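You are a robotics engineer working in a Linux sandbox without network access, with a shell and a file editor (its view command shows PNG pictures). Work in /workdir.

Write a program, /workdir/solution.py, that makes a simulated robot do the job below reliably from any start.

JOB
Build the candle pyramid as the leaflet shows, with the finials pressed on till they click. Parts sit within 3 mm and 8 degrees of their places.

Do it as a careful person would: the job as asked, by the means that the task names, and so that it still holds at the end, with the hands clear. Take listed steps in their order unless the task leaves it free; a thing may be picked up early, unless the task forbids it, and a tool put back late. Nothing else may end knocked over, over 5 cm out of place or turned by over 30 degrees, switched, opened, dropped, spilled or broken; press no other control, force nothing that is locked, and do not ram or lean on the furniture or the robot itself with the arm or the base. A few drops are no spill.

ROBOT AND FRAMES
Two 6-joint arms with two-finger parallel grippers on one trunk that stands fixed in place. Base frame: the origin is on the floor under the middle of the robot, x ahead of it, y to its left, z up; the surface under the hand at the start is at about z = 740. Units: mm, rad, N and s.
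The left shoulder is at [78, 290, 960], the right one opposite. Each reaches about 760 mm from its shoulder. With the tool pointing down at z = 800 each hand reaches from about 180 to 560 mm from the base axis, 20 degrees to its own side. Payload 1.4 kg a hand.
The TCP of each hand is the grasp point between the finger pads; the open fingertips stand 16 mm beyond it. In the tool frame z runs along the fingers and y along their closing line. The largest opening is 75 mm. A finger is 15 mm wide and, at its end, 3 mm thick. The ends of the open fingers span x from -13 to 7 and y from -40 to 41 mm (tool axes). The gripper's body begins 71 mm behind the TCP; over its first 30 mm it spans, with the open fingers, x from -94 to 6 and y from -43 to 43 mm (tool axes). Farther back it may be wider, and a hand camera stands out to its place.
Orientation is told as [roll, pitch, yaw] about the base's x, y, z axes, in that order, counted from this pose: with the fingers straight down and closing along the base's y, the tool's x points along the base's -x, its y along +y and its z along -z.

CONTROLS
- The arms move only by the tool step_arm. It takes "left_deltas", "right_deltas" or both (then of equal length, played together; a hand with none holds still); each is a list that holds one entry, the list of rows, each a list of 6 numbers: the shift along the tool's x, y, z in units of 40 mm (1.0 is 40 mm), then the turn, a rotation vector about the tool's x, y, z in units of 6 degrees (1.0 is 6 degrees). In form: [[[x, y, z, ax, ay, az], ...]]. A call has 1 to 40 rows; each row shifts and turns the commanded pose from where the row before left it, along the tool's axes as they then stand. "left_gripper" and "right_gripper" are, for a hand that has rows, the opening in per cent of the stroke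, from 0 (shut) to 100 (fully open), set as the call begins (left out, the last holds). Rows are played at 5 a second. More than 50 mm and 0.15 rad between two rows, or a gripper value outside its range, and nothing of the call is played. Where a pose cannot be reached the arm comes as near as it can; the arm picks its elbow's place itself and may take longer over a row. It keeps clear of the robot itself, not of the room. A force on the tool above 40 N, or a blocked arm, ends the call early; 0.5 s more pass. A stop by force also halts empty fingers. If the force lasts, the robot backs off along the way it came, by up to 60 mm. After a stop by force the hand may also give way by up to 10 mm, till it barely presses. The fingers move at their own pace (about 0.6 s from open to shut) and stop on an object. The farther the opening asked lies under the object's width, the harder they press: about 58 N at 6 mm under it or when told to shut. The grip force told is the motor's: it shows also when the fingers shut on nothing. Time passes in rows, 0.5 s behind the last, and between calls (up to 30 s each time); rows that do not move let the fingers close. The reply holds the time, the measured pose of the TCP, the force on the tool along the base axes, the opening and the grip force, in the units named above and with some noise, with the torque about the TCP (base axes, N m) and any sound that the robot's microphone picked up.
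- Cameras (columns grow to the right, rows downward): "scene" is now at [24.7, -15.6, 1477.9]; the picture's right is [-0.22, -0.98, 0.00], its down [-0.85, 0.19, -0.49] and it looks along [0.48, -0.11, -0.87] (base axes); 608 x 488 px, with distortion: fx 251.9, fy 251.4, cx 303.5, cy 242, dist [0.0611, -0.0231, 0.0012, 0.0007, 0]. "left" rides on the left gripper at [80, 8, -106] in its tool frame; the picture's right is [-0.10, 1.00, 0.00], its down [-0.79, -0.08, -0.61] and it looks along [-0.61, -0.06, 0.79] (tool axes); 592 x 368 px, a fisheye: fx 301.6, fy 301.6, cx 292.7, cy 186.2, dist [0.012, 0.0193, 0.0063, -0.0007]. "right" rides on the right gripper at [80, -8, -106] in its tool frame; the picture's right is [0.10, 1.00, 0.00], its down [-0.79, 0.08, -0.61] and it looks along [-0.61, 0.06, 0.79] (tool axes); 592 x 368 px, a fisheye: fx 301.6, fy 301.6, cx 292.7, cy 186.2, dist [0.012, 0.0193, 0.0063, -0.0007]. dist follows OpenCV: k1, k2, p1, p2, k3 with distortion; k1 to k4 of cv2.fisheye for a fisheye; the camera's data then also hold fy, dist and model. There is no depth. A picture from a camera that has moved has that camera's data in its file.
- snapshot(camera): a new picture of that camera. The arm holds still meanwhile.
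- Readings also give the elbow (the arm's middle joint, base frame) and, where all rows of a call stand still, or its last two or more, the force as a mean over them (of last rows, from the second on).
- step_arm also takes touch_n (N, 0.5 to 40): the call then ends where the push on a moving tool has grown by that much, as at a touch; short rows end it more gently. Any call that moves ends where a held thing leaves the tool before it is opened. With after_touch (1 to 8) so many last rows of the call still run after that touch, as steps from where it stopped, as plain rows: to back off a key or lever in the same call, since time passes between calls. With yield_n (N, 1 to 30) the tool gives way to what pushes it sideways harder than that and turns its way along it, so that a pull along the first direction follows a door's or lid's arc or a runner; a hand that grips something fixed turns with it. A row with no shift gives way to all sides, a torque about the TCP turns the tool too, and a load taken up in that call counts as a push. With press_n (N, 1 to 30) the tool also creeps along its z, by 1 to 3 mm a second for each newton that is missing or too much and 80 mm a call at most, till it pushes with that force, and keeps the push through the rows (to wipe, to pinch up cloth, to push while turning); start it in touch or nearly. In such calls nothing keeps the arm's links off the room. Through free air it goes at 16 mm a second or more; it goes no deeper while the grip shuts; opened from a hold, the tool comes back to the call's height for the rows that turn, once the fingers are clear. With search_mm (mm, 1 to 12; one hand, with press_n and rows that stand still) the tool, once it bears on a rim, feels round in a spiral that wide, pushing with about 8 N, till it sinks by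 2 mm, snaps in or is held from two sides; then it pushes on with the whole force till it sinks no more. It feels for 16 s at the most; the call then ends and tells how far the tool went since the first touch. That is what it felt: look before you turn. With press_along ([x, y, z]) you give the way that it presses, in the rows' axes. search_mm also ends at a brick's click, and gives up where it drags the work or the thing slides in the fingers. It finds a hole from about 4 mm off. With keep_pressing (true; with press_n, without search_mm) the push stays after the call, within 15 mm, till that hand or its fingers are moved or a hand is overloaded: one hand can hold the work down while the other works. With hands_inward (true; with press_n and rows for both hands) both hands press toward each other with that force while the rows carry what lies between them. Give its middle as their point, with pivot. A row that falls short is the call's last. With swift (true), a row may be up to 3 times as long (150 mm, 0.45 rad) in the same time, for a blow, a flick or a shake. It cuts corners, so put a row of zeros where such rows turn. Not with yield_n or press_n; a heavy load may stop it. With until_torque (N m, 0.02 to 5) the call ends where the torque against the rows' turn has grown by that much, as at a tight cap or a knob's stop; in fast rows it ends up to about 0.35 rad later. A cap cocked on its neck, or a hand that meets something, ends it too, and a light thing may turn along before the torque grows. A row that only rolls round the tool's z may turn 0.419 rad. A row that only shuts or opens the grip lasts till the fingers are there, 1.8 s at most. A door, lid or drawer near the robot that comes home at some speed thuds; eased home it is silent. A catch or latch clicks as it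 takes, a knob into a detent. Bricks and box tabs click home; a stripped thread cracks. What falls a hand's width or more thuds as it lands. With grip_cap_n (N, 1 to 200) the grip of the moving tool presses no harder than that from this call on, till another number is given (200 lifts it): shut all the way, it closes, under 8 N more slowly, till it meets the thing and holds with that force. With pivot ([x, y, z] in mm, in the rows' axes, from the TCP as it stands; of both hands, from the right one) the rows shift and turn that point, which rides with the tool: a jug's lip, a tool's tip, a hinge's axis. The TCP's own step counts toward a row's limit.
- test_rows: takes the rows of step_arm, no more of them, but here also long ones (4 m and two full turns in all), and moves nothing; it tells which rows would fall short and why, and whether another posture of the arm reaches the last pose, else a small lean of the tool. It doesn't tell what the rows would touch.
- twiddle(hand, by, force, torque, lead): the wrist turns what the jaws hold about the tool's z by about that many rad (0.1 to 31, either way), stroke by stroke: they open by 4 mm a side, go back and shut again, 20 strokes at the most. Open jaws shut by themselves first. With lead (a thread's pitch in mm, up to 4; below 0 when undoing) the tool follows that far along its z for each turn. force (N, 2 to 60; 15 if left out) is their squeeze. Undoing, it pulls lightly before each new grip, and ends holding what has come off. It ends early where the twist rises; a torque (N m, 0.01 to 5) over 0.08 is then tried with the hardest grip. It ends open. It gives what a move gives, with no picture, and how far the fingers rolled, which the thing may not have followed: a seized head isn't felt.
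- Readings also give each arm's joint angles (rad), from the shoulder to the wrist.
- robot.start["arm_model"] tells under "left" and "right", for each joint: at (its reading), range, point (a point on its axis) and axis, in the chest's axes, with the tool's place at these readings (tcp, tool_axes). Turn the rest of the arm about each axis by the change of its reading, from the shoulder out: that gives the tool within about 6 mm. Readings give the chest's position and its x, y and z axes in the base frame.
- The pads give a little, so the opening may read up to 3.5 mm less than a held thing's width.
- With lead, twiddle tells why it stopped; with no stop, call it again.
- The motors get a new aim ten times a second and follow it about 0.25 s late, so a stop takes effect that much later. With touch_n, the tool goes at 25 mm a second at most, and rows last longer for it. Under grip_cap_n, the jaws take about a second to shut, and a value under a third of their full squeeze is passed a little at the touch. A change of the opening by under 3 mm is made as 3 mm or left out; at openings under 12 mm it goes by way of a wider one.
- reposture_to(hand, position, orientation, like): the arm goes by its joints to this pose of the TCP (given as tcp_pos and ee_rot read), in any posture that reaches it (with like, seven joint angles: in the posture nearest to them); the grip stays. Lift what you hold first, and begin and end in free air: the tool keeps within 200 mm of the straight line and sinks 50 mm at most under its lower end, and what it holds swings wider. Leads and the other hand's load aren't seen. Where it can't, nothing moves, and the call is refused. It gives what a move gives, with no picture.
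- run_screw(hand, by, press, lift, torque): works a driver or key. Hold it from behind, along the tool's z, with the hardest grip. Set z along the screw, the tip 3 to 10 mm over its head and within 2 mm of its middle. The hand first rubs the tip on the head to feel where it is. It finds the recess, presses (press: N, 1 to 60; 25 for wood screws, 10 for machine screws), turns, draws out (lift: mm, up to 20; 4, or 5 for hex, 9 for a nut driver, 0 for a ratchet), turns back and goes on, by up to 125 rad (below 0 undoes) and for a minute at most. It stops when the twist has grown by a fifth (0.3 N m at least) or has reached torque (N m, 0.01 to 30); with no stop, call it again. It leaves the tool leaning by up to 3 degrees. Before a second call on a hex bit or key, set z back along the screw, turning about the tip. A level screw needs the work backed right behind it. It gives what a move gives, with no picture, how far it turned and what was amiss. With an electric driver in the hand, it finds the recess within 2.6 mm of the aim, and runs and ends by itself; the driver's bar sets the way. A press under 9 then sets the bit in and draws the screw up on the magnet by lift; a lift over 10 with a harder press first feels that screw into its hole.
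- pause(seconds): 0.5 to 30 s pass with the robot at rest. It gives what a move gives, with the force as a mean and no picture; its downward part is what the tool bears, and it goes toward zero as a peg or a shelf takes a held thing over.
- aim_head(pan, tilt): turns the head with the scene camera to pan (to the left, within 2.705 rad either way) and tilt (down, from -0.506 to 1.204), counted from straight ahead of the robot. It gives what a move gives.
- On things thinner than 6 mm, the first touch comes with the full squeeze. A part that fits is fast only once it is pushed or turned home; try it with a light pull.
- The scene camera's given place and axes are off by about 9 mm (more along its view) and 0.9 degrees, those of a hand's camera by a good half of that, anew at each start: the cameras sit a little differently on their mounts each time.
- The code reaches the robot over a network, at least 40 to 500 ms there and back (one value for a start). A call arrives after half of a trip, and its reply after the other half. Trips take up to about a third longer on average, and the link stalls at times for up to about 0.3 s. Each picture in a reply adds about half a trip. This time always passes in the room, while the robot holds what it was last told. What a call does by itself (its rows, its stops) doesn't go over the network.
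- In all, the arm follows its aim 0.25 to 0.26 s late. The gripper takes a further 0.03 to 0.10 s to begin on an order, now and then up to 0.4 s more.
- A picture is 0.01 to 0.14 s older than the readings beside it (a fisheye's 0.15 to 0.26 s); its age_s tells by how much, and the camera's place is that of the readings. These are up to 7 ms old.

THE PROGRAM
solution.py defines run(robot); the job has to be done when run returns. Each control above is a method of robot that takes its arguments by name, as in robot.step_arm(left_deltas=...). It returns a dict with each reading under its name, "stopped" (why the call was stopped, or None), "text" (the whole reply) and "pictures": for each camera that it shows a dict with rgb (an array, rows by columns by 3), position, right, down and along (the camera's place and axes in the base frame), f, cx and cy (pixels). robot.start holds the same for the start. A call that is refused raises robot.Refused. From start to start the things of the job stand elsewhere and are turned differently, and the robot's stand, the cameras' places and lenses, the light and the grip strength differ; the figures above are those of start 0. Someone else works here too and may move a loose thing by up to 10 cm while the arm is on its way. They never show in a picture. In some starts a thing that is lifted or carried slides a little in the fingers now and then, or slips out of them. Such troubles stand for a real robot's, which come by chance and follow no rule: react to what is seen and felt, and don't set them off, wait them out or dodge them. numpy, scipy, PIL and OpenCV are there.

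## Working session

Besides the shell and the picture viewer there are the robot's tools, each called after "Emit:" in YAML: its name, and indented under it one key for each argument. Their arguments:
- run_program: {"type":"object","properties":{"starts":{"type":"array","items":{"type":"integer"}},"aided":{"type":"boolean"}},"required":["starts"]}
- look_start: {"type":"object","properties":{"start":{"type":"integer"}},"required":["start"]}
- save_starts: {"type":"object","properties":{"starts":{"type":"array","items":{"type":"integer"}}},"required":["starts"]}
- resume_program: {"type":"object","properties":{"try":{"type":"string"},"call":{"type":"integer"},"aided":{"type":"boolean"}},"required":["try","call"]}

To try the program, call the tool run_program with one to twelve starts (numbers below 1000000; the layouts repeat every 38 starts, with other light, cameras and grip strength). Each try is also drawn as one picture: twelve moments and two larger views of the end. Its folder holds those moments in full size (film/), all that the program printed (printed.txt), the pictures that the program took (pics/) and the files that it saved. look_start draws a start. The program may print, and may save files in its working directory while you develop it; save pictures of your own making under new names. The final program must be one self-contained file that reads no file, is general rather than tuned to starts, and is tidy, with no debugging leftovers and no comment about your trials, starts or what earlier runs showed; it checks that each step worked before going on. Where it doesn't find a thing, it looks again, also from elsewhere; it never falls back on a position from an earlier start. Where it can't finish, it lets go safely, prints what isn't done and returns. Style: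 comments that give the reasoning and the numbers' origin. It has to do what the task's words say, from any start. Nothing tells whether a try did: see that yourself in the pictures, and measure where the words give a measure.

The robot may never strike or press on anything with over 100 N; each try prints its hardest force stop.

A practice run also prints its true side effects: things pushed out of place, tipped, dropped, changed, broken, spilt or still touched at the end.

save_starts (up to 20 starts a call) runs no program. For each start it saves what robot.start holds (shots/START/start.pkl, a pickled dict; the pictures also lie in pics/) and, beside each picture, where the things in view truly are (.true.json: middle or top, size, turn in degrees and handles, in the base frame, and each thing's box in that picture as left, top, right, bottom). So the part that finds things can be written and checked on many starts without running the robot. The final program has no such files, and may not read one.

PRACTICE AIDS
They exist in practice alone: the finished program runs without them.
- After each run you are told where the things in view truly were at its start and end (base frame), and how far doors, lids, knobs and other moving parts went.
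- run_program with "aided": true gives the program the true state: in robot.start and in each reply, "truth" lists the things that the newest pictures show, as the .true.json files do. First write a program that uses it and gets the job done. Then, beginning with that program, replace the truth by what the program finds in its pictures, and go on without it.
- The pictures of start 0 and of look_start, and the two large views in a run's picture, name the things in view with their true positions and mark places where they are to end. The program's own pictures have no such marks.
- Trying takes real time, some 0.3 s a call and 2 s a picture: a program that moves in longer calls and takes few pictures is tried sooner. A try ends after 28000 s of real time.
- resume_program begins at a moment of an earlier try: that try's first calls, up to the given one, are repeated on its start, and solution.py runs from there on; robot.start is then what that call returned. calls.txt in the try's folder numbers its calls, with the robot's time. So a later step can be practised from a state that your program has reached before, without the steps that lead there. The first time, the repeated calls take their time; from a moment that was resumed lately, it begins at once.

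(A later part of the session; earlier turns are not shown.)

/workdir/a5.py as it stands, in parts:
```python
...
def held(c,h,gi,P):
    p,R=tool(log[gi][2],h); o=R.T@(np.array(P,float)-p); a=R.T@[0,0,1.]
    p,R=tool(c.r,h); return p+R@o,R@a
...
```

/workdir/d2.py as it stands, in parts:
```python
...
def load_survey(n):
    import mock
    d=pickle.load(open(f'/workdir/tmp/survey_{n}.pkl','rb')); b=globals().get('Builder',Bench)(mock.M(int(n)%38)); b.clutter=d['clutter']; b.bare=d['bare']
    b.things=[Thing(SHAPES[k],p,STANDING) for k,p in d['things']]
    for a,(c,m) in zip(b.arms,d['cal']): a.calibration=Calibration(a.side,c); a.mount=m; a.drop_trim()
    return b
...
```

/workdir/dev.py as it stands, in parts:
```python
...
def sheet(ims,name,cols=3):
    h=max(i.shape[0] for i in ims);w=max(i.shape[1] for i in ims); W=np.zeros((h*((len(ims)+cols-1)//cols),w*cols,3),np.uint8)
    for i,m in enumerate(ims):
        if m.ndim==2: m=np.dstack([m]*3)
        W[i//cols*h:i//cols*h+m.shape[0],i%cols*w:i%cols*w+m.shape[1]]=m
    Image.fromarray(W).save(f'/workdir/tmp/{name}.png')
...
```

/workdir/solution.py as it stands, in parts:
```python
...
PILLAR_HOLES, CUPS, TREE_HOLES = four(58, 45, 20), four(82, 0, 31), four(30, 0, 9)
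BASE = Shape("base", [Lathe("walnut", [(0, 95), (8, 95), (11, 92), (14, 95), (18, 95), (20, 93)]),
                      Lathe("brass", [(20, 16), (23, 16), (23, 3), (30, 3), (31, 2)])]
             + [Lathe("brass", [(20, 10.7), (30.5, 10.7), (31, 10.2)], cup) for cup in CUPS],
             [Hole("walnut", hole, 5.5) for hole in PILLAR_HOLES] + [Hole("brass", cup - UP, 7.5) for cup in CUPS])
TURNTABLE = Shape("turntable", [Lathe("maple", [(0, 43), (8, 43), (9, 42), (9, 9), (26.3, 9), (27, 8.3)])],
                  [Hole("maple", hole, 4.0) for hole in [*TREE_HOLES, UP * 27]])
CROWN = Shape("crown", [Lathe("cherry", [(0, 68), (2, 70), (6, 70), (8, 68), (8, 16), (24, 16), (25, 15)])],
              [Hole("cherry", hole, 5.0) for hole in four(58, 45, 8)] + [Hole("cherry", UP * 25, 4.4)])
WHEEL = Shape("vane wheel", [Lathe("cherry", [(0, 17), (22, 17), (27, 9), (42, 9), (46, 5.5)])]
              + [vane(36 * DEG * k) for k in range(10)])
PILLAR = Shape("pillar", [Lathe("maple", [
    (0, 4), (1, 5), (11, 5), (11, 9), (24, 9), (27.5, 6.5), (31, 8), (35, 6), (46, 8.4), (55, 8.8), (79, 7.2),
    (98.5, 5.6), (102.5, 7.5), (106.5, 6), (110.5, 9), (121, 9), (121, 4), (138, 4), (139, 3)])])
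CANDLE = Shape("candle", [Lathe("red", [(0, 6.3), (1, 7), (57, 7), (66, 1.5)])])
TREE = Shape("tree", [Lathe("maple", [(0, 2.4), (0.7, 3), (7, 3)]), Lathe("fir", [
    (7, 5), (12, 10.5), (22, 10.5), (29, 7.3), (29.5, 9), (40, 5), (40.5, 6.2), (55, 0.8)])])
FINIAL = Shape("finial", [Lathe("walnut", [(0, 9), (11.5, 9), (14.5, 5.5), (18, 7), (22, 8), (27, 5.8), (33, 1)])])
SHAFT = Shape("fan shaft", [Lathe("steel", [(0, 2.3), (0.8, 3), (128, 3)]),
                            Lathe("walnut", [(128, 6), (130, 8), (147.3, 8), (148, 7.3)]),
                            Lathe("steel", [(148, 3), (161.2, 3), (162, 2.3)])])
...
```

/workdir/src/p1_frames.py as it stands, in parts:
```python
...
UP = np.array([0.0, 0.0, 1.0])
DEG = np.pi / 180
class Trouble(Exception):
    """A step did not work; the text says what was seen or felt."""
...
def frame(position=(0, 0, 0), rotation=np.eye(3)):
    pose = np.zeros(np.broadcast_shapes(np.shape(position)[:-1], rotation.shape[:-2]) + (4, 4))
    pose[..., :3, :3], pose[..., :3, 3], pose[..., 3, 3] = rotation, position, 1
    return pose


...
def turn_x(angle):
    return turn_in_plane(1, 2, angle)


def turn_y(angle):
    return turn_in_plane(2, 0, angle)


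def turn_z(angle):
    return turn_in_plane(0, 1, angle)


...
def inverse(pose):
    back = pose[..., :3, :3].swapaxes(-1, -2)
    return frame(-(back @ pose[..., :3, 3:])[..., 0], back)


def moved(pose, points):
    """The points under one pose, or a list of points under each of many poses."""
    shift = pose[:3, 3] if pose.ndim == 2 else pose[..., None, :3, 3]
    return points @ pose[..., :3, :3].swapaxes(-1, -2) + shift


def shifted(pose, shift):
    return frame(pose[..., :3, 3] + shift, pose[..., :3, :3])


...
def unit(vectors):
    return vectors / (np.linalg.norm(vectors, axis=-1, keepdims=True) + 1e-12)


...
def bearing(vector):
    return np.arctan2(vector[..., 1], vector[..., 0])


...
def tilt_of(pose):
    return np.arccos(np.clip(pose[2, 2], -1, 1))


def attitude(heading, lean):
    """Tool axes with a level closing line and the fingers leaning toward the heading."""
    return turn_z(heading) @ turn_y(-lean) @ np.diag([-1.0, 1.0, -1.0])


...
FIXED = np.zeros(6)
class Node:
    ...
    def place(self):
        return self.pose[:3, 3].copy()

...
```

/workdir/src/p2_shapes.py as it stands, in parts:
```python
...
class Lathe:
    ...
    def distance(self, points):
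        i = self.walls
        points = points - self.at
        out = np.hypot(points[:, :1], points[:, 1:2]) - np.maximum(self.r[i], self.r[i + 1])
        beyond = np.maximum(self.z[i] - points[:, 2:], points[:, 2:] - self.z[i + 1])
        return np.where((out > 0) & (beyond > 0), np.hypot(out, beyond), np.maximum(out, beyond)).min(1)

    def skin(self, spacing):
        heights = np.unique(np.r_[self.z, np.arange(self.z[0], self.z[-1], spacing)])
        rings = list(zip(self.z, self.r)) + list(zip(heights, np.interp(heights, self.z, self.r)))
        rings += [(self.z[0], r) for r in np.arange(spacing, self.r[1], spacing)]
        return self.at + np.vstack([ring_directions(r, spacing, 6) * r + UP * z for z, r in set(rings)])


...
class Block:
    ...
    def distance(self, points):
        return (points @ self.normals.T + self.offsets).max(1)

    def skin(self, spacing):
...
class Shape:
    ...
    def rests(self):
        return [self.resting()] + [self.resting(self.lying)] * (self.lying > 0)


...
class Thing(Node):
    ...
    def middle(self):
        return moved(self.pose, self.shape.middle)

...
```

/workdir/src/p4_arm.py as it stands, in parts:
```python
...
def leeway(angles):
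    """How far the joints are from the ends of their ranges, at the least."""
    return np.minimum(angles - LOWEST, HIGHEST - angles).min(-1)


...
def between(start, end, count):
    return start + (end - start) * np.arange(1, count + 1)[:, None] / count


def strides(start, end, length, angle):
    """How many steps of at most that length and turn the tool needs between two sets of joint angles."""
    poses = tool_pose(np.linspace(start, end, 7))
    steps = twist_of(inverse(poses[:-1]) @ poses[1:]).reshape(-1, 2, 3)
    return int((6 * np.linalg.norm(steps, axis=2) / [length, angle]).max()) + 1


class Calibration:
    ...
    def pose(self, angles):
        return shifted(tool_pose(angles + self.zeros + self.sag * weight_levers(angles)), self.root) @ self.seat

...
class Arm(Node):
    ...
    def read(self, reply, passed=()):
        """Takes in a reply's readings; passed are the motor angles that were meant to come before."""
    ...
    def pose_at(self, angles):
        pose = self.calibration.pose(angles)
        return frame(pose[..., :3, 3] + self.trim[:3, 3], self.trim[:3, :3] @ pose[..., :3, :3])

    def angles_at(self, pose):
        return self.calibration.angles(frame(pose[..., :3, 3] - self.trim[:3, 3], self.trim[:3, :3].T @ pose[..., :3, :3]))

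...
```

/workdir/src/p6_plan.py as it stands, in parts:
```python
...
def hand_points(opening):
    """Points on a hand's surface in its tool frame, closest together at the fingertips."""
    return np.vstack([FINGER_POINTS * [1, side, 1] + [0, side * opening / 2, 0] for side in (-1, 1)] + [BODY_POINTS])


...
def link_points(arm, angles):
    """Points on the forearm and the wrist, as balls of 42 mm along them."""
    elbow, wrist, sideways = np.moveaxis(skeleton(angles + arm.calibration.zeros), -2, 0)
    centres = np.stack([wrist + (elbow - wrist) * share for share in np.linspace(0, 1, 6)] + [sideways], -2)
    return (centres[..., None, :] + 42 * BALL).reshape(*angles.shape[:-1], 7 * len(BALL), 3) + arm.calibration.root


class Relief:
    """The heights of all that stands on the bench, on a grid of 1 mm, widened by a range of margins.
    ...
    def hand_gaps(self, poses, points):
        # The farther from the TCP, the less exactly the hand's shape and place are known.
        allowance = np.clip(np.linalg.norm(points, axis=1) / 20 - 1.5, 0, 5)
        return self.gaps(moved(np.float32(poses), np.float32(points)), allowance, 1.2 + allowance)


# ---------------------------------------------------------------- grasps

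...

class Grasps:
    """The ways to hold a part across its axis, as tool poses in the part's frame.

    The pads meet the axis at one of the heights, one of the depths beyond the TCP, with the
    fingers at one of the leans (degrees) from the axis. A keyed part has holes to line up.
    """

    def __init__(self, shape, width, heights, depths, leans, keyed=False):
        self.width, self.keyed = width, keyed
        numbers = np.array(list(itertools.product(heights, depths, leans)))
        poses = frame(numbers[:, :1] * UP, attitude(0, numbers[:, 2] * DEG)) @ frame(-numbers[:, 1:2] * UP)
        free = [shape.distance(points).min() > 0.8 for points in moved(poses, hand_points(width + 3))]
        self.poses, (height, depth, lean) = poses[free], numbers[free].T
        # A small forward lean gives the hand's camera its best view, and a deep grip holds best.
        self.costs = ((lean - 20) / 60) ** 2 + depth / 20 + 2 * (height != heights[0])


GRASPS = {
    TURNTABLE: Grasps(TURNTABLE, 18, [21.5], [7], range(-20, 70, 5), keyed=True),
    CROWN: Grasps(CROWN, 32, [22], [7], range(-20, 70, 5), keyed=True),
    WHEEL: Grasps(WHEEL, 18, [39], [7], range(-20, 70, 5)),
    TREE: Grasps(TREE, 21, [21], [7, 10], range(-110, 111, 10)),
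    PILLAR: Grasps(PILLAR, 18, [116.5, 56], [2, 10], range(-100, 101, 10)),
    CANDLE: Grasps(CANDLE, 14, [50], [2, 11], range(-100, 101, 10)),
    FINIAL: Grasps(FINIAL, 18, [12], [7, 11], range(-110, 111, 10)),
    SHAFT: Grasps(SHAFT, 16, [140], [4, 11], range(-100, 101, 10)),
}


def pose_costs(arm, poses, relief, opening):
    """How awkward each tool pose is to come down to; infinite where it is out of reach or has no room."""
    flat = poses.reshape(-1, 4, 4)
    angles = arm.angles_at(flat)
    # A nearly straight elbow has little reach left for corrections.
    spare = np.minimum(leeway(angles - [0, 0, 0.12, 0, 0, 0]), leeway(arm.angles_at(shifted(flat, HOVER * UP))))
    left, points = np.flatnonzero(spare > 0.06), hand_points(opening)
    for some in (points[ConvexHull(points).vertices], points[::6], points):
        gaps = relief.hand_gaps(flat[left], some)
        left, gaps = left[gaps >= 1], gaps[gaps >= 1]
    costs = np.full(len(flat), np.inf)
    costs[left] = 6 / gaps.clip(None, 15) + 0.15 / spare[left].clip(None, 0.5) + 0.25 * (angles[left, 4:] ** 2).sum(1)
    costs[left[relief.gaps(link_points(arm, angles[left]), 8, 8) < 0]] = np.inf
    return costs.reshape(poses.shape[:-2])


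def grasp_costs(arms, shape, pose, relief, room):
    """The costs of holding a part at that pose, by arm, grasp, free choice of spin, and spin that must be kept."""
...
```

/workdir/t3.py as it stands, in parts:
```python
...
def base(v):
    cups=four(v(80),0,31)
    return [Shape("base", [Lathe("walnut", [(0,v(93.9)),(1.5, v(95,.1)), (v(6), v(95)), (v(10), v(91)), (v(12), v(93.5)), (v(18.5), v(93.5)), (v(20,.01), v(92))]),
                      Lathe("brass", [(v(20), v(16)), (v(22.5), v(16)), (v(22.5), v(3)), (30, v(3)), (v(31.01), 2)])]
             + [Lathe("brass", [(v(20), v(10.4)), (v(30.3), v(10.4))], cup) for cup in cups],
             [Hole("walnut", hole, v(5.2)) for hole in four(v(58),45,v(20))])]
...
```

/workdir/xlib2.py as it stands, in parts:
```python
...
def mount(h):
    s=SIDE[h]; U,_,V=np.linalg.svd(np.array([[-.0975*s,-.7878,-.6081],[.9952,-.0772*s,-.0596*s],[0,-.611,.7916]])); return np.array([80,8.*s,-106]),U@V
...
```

```bash
cd /workdir && cat > t7.py <<'E'
from d2 import *
np.set_printoptions(precision=1,suppress=True,linewidth=200)
for n in (3,5,22,35,0):
    b=load_survey(n); print(n,[(round(moved(t.pose,UP*12)[2]-740,1),round(tilt_of(t.pose)/DEG)) for t in b.all(FINIAL)],[t.place[2].round(1) for t in b.all(TREE)+b.all(PILLAR)+b.all(CANDLE)])
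print(moved(FINIAL.rests()[1],UP*12),moved(TREE.rests()[1],UP*21))
r=Relief([],b.clutter*0)
for sh in FINIAL,TREE:
    G=GRASPS[sh]; T=shifted(sh.rests()[1],[400,0,740])@SPINS@G.poses[:,None]; g=r.hand_gaps(T,hand_points(G.width+11))
    print([(round(np.arctan2(p[0,2],-p[2,2])/DEG),int((x>0).sum())) for p,x in zip(G.poses,g) if x.max()>0])
E
python t7.py | sed 's/np.float64//g'
```

```text
3 [((8.6), 95), ((8.7), 95), ((8.8), 95), ((8.8), 95)] [(740.1), (740.1), (740.1), (740.0), (753.1), (753.2), (753.3), (753.1), (744.1), (744.1), (744.1), (744.0)]
5 [((8.7), 95), ((8.7), 95), ((8.7), 95), ((8.7), 95)] [(740.0), (740.0), (740.0), (740.1), (753.1), (753.0), (753.2), (753.0), (744.0), (744.0), (744.0), (743.9)]
22 [((8.7), 95), ((8.7), 95), ((8.8), 95), ((8.7), 95)] [(740.0), (740.0), (740.1), (740.0), (753.4), (752.7), (753.2), (752.9), (744.0), (744.1), (744.0), (744.1)]
35 [((8.8), 95), ((8.7), 95), ((8.7), 95), ((8.8), 95)] [(740.0), (740.0), (740.0), (740.0), (753.1), (752.8), (753.0), (753.1), (744.0), (744.0), (744.0), (744.0)]
0 [((8.7), 95), ((8.7), 95), ((8.7), 95), ((8.7), 95)] [(740.0), (740.0), (740.1), (740.0), (752.9), (753.0), (753.1), (753.1), (744.1), (744.1), (744.0), (744.0)]
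[-3.39  0.    8.72] [-6.04  0.   10.46]
[(-110, 1), (-100, 1), (-90, 1), (-80, 1), (-70, 1), (70, 1), (80, 1), (90, 1), (100, 1), (110, 1)]
[(-100, 1), (100, 1), (-110, 1), (-100, 3), (-90, 1), (-80, 1), (-70, 1), (-60, 1), (70, 1), (80, 1), (90, 1), (100, 3), (110, 1)]
```

```bash
cd /workdir && python - <<'E'
s=open('src/p6_plan.py').read()
a=s.index("class Grasps:"); b=s.index("def pose_costs")
s=s[:a]+'''class Grasps:
    """The ways to hold a part across its axis, as tool poses in the part's frame.

    The fingers are at one of the leans (degrees) from the axis, which they cross at one of the
    depths beyond the TCP, and their pads end at one of the heights over the part's foot.
    A keyed part has holes to line up, so its spin in the hand matters.
    """

    def __init__(self, shape, width, heights, depths, leans, keyed=False):
        self.width, self.keyed = width, keyed
        numbers = np.array(list(itertools.product(heights, depths, leans)))
        poses = frame(rotation=attitude(0, numbers[:, 2] * DEG)) @ frame(-numbers[:, 1:2] * UP)
        poses[:, 2, 3] += numbers[:, 0] - moved(poses, PAD)[..., 2].min(1)
        free = [shape.distance(points).min() > 0.8 for points in moved(poses, hand_points(width + 3))]
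        self.poses, (height, depth, lean) = poses[free], numbers[free].T
        # A small forward lean gives the hand's camera its best view, and a deep grip holds best.
        self.costs = np.minimum(((lean - 20) / 60) ** 2, 2) + (depth / 12) ** 4 + 2 * (height != heights[0])


PAD = np.array([(6.8, 0, 16), (-4.2, 0, 16), (6.8, 0, 4), (-15, 0, 4)])
GRASPS = {
    TURNTABLE: Grasps(TURNTABLE, 18, [11], [7], range(-20, 70, 5), keyed=True),
    CROWN: Grasps(CROWN, 32, [11.5], [7], range(-20, 70, 5), keyed=True),
    WHEEL: Grasps(WHEEL, 18, [28.5], [7], range(-20, 70, 5)),
    TREE: Grasps(TREE, 21, [10.5], [6, 10, 12], range(-150, 151, 10)),
    PILLAR: Grasps(PILLAR, 18, [104, 46], [4, 11], range(-120, 121, 10)),
    CANDLE: Grasps(CANDLE, 14, [40], [4, 12], range(-120, 121, 10)),
    FINIAL: Grasps(FINIAL, 18, [2.5, -5], [7, 11, 13], range(-145, 146, 10)),
    SHAFT: Grasps(SHAFT, 16, [130], [5, 11.5], range(-120, 121, 10)),
}


'''+s[b:]
open('src/p6_plan.py','w').write(s)
E
cat > t7.py <<'E'
from d2 import *
np.set_printoptions(precision=1,suppress=True,linewidth=200)
for n in (0,1,2,3,5,7,11,13,16,18,22,25,28,31,35):
    b=load_survey(n); base=b.one(BASE); o=[]
    keep=[t for t in b.things if t.shape not in(PILLAR,CANDLE,TREE,TURNTABLE,BASE)]
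    for th in range(-45,46,9):
        P=frame(base.place,turn_z(th*DEG)); T=keep+[Thing(BASE,P,FIXED)]+[Thing(PILLAR,p,FIXED) for p in P@frame(PILLAR_HOLES-UP*12)]+[Thing(TREE,p,FIXED) for p in P@frame(TREE_HOLES+UP*16)]
        r=Relief(T,b.clutter); o.append(max(grasp_costs(b.arms,CANDLE,s,r,6).min() for s in P@frame(CUPS-UP*10)))
    e=[]
    for p in b.all(FINIAL)+b.all(TREE):
        r=Relief([t for t in b.things if t is not p and t.shape is not TURNTABLE and (p.shape is TREE or t.shape not in (TREE,CROWN,PILLAR,CANDLE))]+([Thing(CROWN,base.pose@frame(UP*130),FIXED)]+[Thing(CANDLE,s,FIXED) for s in base.pose@frame(CUPS-UP*10)] if p.shape is FINIAL else []),b.clutter)
        c=[grasp_costs(b.arms,p.shape,frame(p.middle,turn_z(k*DEG))@shifted(p.pose,-p.middle),r,11+abs(k)*.4).min() for k in(0,-15,15,-30,30)]
        if c[0]>8: e.append((p.shape.name[0],p.middle[:2].round(),round(bearing(p.pose[:3,2])/DEG),np.array(c)))
    print(n,base.place[:2].round(),np.array(o)); [print('      ',*x) for x in e]
E
time python t7.py
```

```text
0 [581. -48.] [2.21 2.2   inf  inf  inf  inf  inf  inf  inf 2.44 2.21]
1 [546. -26.] [1.38 1.67 2.43  inf  inf  inf  inf 3.73 2.55 2.08 1.38]
       t [677. -15.] -15 [inf inf inf inf inf]
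2 [592. -91.] [1.9  2.78 5.98  inf  inf  inf  inf  inf  inf 3.4  1.9 ]
       f [ 719. -150.] 174 [inf inf inf inf inf]
3 [435. -43.] [1.38 1.44 1.45 1.6  1.69 1.68 1.68 1.08 1.18 1.27 1.38]
       f [304. -41.] -4 [ inf 5.32  inf  inf  inf]
       f [ 189. -112.] -112 [9.03  inf 5.15  inf 6.37]
5 [443. 115.] [1.15 1.15 1.12 1.01 0.95 0.9  0.87 0.95 1.03 1.13 1.15]
       f [571.  58.] 145 [inf inf inf inf inf]
7 [615. -38.] [2.34  inf  inf  inf  inf  inf  inf  inf  inf 7.49 2.34]
11 [590.  13.] [1.87 2.63  inf  inf  inf  inf  inf  inf 3.1  1.95 1.87]
       f [742. -67.] 117 [inf inf inf inf inf]
       f [ 536. -131.] 2 [ inf 3.27 2.45 2.25 2.4 ]
       t [719.  42.] 122 [inf inf inf inf inf]
13 [599. 116.] [ inf  inf  inf  inf  inf  inf  inf  inf 3.73 2.58  inf]
       f [437. -25.] -169 [ inf 5.08 2.81 3.69 2.26]
16 [517. -91.] [1.48 1.64 1.68 1.69 1.78 2.03 4.37 2.63 1.51 1.35 1.48]
       t [279.  10.] -119 [inf inf inf inf inf]
18 [441. -50.] [1.36 1.5  1.65 1.68 1.38 1.68 1.68 1.35 1.17 1.26 1.36]
       f [571.  18.] 160 [ inf 3.14  inf 2.21  inf]
22 [447. 122.] [1.18 1.26 1.2  1.07 0.99 0.93 0.88 0.93 1.   1.09 1.18]
       f [316.  22.] -145 [ inf 3.73  inf 2.78 3.67]
       f [191. 199.] -132 [ inf  inf 8.6   inf 6.54]
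       f [200. -33.] 4 [inf inf inf inf inf]
       t [214.  90.] 47 [8.37 7.16 7.42  inf  inf]
25 [595.   8.] [1.89 2.07 2.85  inf  inf  inf  inf  inf  inf 2.5  1.89]
28 [527. -52.] [1.36 1.5  1.68 1.7  1.83 2.4  4.98 2.99 1.81 1.48 1.36]
31 [ 598. -103.] [2.3   inf  inf  inf  inf  inf  inf  inf  inf 4.31 2.3 ]
35 [614. -45.] [2.16  inf  inf  inf  inf  inf  inf  inf  inf 3.08 2.16]
real	0m42.978s
user	0m41.461s
sys	0m0.254s
```

```bash
cd /workdir && cat > t7.py <<'E'
from d2 import *
ims=[]
for n,x,y in ((3,304,-41),(11,536,-131),(13,437,-25),(22,316,22),(22,200,-33),(16,279,10),(5,571,58),(1,677,-15)):
    b=load_survey(n); r=Relief(b.things,b.clutter); h=r.layers[0][x-80:x+80,y+620:y+780]
    ims.append(cv2.resize(cv2.applyColorMap(np.uint8(np.clip(np.sqrt(h.clip(0))*17,0,255)),cv2.COLORMAP_TURBO)[::-1,::-1,::-1],None,fx=2,fy=2,interpolation=0))
    p=min(b.things,key=lambda t:np.linalg.norm(t.middle[:2]-[x,y])); print(n,p.pose[2].round(3),moved(p.pose,p.shape.skin)[:,2].min().round(2))
sheet(ims,'a',4)
E
time python t7.py
```

```text
3 [ -1.     0.    -0.09 749.79] 740.02
11 [ -1.     0.    -0.09 749.76] 739.94
13 [ -1.     0.    -0.09 749.75] 739.97
22 [ -1.    -0.    -0.09 749.78] 739.97
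22 [ -1.     0.    -0.09 749.77] 740.0
16 [ -0.98   0.    -0.19 754.56] 740.17
5 [ -1.     0.    -0.09 749.78] 740.0
1 [ -0.     0.     1.   739.98] 739.98
real	0m2.841s
user	0m2.487s
sys	0m0.202s
```

View /workdir/tmp/a.png

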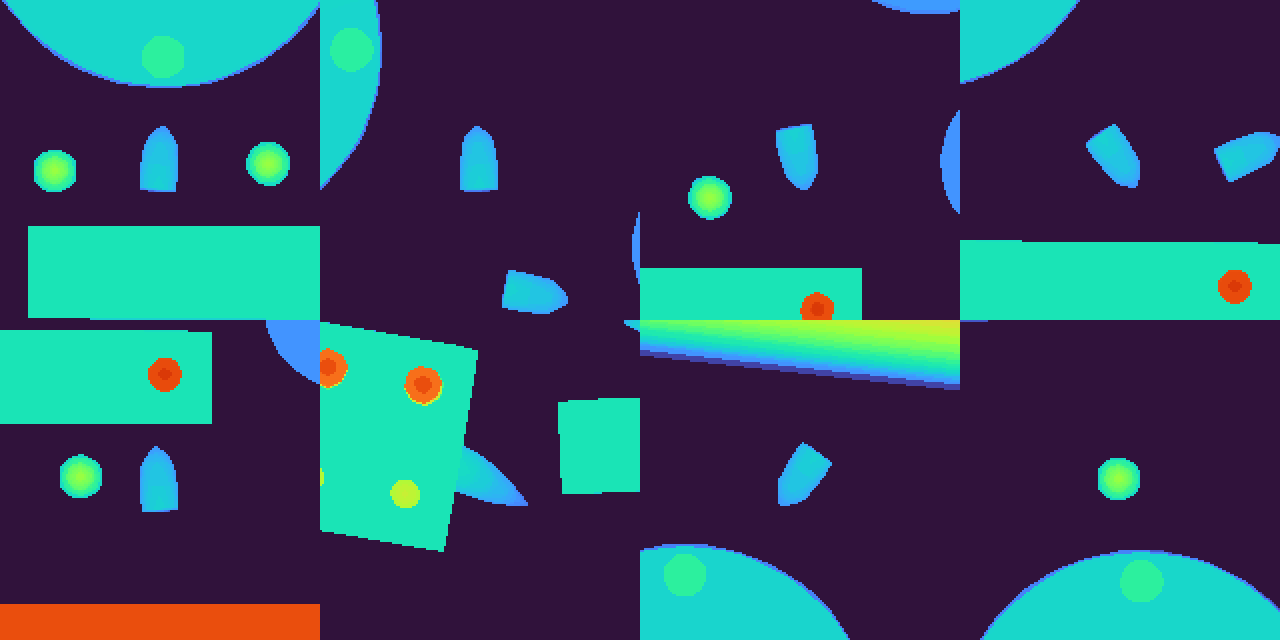

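```bash
cd /workdir && cat > t7.py <<'E'
from d2 import *
np.set_printoptions(precision=2,suppress=True,linewidth=200)
for n,x,y in ((11,536,-131),(13,437,-25),(5,571,58),(1,677,-15),(2,719,-150),(22,200,-33)):
    b=load_survey(n); p=min(b.things,key=lambda t:np.linalg.norm(t.middle[:2]-[x,y])); r=Relief([t for t in b.things if t is not p and t.shape is not TREE],b.clutter)
    G=GRASPS[p.shape]; T=p.pose@SPINS@G.poses[:,None]; g=r.hand_gaps(T,hand_points(G.width+11)); al=(np.arctan2(G.poses[:,0,2],-G.poses[:,2,2])/DEG).round()
    print(n,'room',np.unique(al[g.max(1)>=1]))
    for a in b.arms:
        q=a.angles_at(T); l=leeway(q); l[g<1]=-9; i=np.unravel_index(l.argmax(),l.shape); print('   ',al[i[0]],q[i],l[i].round(2),pose_costs(a,T,r,G.width+11).min())
E
time python t7.py
```

```text
11 room [-105.  -95.  -85.  -75.  -65.  -55.   65.   75.   85.   95.]
    75.0 [-0.65  1.56  0.24  1.62  0.22 -0.65] -0.1 inf
    95.0 [ 0.25  1.37  0.52  1.23 -0.2   0.28] 0.18 inf
13 room [-115.  115.  125.  135.]
    -115.0 [-0.59  1.55  0.24  1.6   0.24 -0.75] -0.1 inf
    -115.0 [ 0.51  1.56  0.24  1.63 -0.27  0.23] -0.1 inf
5 room [-85. -75. -65. -55.  75.  85.  95.]
    -55.0 [-0.43  0.95  1.45  0.01  0.13  0.1 ] 1.11 0.7049063789282438
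    -75.0 [0.64 1.5  0.24 1.28 0.33 1.23] -0.1 inf
1 room [-30. -20. -10.   0.  10.  20.  30.  40.  50.]
    -30.0 [-0.3   1.57  0.24  1.26  0.52 -1.72] -0.1 inf
    -30.0 [ 0.61  1.58  0.24  1.57  0.47 -1.08] -0.1 inf
2 room [-95. -85. -75. -65. -55.  75.  85.  95.]
    -85.0 [-0.6   1.52  0.24  1.22 -0.08 -0.49] -0.1 inf
    -85.0 [0.22 1.51 0.24 1.23 0.05 0.32] -0.1 inf
22 room []
    -145.0 [-1.65  2.    0.93  3.09 -1.03  1.9 ] -9.0 inf
    -145.0 [ 1.7   1.91  1.48  2.8   1.04 -1.68] -9.0 inf
real	0m5.066s
user	0m4.384s
sys	0m0.623s
```

```bash
cd /workdir && python - <<'E'
s=open('src/p6_plan.py').read()
a=s.index("# ---------------------------------------------------------------- grasps")
s=s[:a]+'''def arm_points(arm, angles):
    """Points all over an arm, with what it holds, at one or many sets of joint angles."""
    points = hand_points(arm.opening)[::2]
    if arm.held:
        points = np.r_[points, moved(arm.held.local, arm.held.shape.skin[::len(arm.held.shape.skin) // 250 + 1])]
    return np.concatenate([moved(arm.pose_at(angles), points), link_points(arm, angles)], -2)


def ascent(arm, angles):
    """Joint angles that lift the tool in steps of 10 mm: straight while the arm can, then by the shoulder."""
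    path = [angles]
    for _ in range(30):
        higher = arm.angles_at(shifted(arm.pose_at(path[-1]), 10 * UP))
        path.append(higher if leeway(higher) > 0.04 else path[-1] - [0, 0.025, 0, 0, 0, 0])
    return np.array(path)


def over_the_top(arm, goal, relief):
    """The way up from where the arm is and the way down to the goal, high enough to cross between."""
    def clear(angles):
        return relief.gaps(arm_points(arm, angles), below=25.0) >= 20

    ways = [ascent(arm, arm.angles), ascent(arm, goal)]
    heights, ends = [arm.pose_at(way)[:, 2, 3] for way in ways], [np.argmax(clear(way)) for way in ways]
    while max(ends) < len(ways[0]):
        up, down = ways[0][:ends[0] + 1], ways[1][ends[1]::-1]
        across = between(up[-1], down[0], strides(up[-1], down[0], 20, 0.1))
        if clear(across).all():
            return up, across, down
        ends[int(heights[1][ends[1]] < heights[0][ends[0]])] += 1
    raise Trouble(f"the {arm.name} arm has no free way")


def distance_between(arm, path, other):
    """How near the arm comes to the other one along the path."""
    points = arm_points(arm, path)[..., ::2, :]
    return cKDTree(arm_points(other, other.angles)).query(points, distance_upper_bound=100)[0].min()


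# ---------------------------------------------------------------- grasps

SPINS = frame(rotation=turn_z(np.arange(0, 360, 10) * DEG))
PICK_ROOM, RELEASE_ROOM = 11.0, 7.0     # how much wider than the part the fingers open
HOVER = 40.0


class Grasps:
    """The ways to hold a part across its axis, as tool poses in the part's frame.

    Each site gives the height over the foot where the pads end, and the part's width there.
    The fingers are at one of the leans (degrees) from the axis, which they cross at one of the
    depths beyond the TCP. A keyed part has holes to line up, so its spin in the hand matters.
    """
    PAD = np.array([(6.8, 0, 16), (-4.2, 0, 16), (6.8, 0, 4), (-15, 0, 4)])

    def __init__(self, shape, sites, depths, leans, keyed=False):
        numbers = np.array([(rank, *site, depth, lean) for rank, site in enumerate(sites) for depth in depths for lean in leans])
        rank, height, width, depth, lean = numbers.T
        poses = frame(rotation=attitude(0, lean * DEG)) @ frame(-depth[:, None] * UP)
        crossings = (height - moved(poses, self.PAD)[..., 2].min(1))[:, None] * UP
        poses = shifted(poses, crossings)
        free = [shape.distance(moved(pose, hand_points(wide + 3))).min() > 0.3 for pose, wide in zip(poses, width)]
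        self.poses, self.widths, self.crossings, self.keyed = poses[free], width[free], crossings[free], keyed
        # A small forward lean gives the hand's camera its best view, and a deep grip holds best.
        self.costs = (np.minimum(((lean - 20) / 60) ** 2, 2) + (depth / 12) ** 4 + 3 * rank)[free]


STEEP, ANY_LEAN = range(-20, 70, 5), range(-145, 146, 10)
GRASPS = {
    TURNTABLE: Grasps(TURNTABLE, [(11, 18)], [7], STEEP, keyed=True),
    CROWN: Grasps(CROWN, [(11.5, 32)], [7], STEEP, keyed=True),
    WHEEL: Grasps(WHEEL, [(28.5, 18)], [7], STEEP),
    TREE: Grasps(TREE, [(10.5, 21), (22.5, 18), (33, 14)], [6, 10, 12], range(-150, 151, 10)),
    PILLAR: Grasps(PILLAR, [(104, 18), (46, 18)], [4, 11], range(-120, 121, 10)),
    CANDLE: Grasps(CANDLE, [(40, 14)], [4, 12], range(-120, 121, 10)),
    FINIAL: Grasps(FINIAL, [(2.5, 18)], [7, 11, 13], ANY_LEAN),
    SHAFT: Grasps(SHAFT, [(130, 16)], [5, 11.5], range(-120, 121, 10)),
}


def pose_costs(arm, poses, relief, opening, lift=HOVER):
    """How awkward each tool pose is to come down to; infinite where it is out of reach or has no room."""
    angles = arm.angles_at(np.array([poses, shifted(poses, lift * UP)]))
    # A nearly straight elbow has little reach left for corrections.
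    spare, angles = leeway(angles - [0, 0, 0.08, 0, 0, 0]).min(0), angles[0]
    left, points = np.flatnonzero(spare > 0.06), hand_points(opening)
    for some in (points[ConvexHull(points).vertices], points[::6], points):
        gaps = relief.hand_gaps(poses[left], some)
        left, gaps = left[gaps >= 1], gaps[gaps >= 1]
    costs = np.full(len(poses), np.inf)
    costs[left] = 8 / gaps.clip(None, 15) + 0.15 / spare[left].clip(None, 0.5) + 0.25 * (angles[left, 4:] ** 2).sum(1)
    costs[left[relief.gaps(link_points(arm, angles[left]), 8, 8) < 0]] = np.inf
    return costs


class Holds:
    """All grasps of a part at one pose, with their costs.

    The axes of the costs are: arm, grasp, choices that are free again at the next pose, and
    the spin in the hand that a keyed part keeps. A lying part may be taken a little askew,
    since the closing fingers turn it straight.
    """

    def __init__(self, arms, shape, pose, relief, picking):
        grasps, lying = GRASPS[shape], tilt_of(pose) > 1
        skews = np.array([0, -15, 15, -30, 30] if picking and lying else [0])[:, None]
        spins = SPINS[np.abs((pose @ SPINS)[:, 2, 1]) < 0.4]
        crossings = moved(pose, grasps.crossings)[:, None, None]
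        tools = frame(crossings, turn_z(skews * DEG)) @ shifted(pose @ spins @ grasps.poses[:, None, None], -crossings)
        openings = grasps.widths[:, None, None] + (PICK_ROOM if picking else RELEASE_ROOM) + 0.4 * np.abs(skews)
        openings = np.broadcast_to(openings, tools.shape[:3])
        own = grasps.costs[:, None, None] / 2 + (skews / 15) ** 2 + 25 * tools[..., 2, 1] ** 2
        costs = np.array([own] * len(arms))
        for (arm, each), opening in itertools.product(zip(arms, costs), np.unique(openings)):
            each[openings == opening] += pose_costs(arm, tools[openings == opening], relief, opening)
        axes = (len(tools), 4, -1) if grasps.keyed else (len(tools), -1, 1)
        self.tools, self.openings = tools.reshape(*axes, 4, 4), openings.reshape(axes)
        self.costs = costs.reshape(len(arms), *axes)
        self.least = self.costs.min(2, keepdims=True)


def viewpoints(arm, target):
    """Joint angles that show the target in the part of the hand's picture that the fingers leave free."""
    heading, dip, distance, aside, below = np.array(list(itertools.product(
        np.arange(0, 360, 15) * DEG, np.array([12, 25, 40, 55, 70]) * DEG, (185, 225, 280, 350, 430),
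        np.array([-25, 0, 25]) * DEG, np.array([16, 25]) * DEG))).T
    sight = attitude(heading, np.pi / 2 - dip)
    rotation = sight @ turn_x(aside) @ turn_y(below)
    angles = arm.angles_at(frame(target - sight[:, :, 2] * distance[:, None] - rotation @ arm.mount[:3, 3], rotation))
    return angles[leeway(angles) > 0.08]


'''
open('src/p6_plan.py','w').write(s)
E
cat > t7.py <<'E'
from d2 import *
b=load_survey(0); a=b.arms[0]; p=b.one(BASE).place+UP*20; q=viewpoints(a,p); print(len(q))
c=a.pose_at(q)@a.mount; d=unit((inverse(c)@np.r_[p,1])[:,:3]); print(np.unique((np.arcsin(d[:,:2])/DEG).round(),axis=0))
E
time python t7.py
```

```text
560
[[-23. -18.]
 [-22. -10.]
 [  2. -22.]
 [  2. -13.]
 [ 26. -22.]
 [ 27. -14.]]
real	0m2.682s
user	0m2.244s
sys	0m0.198s
```

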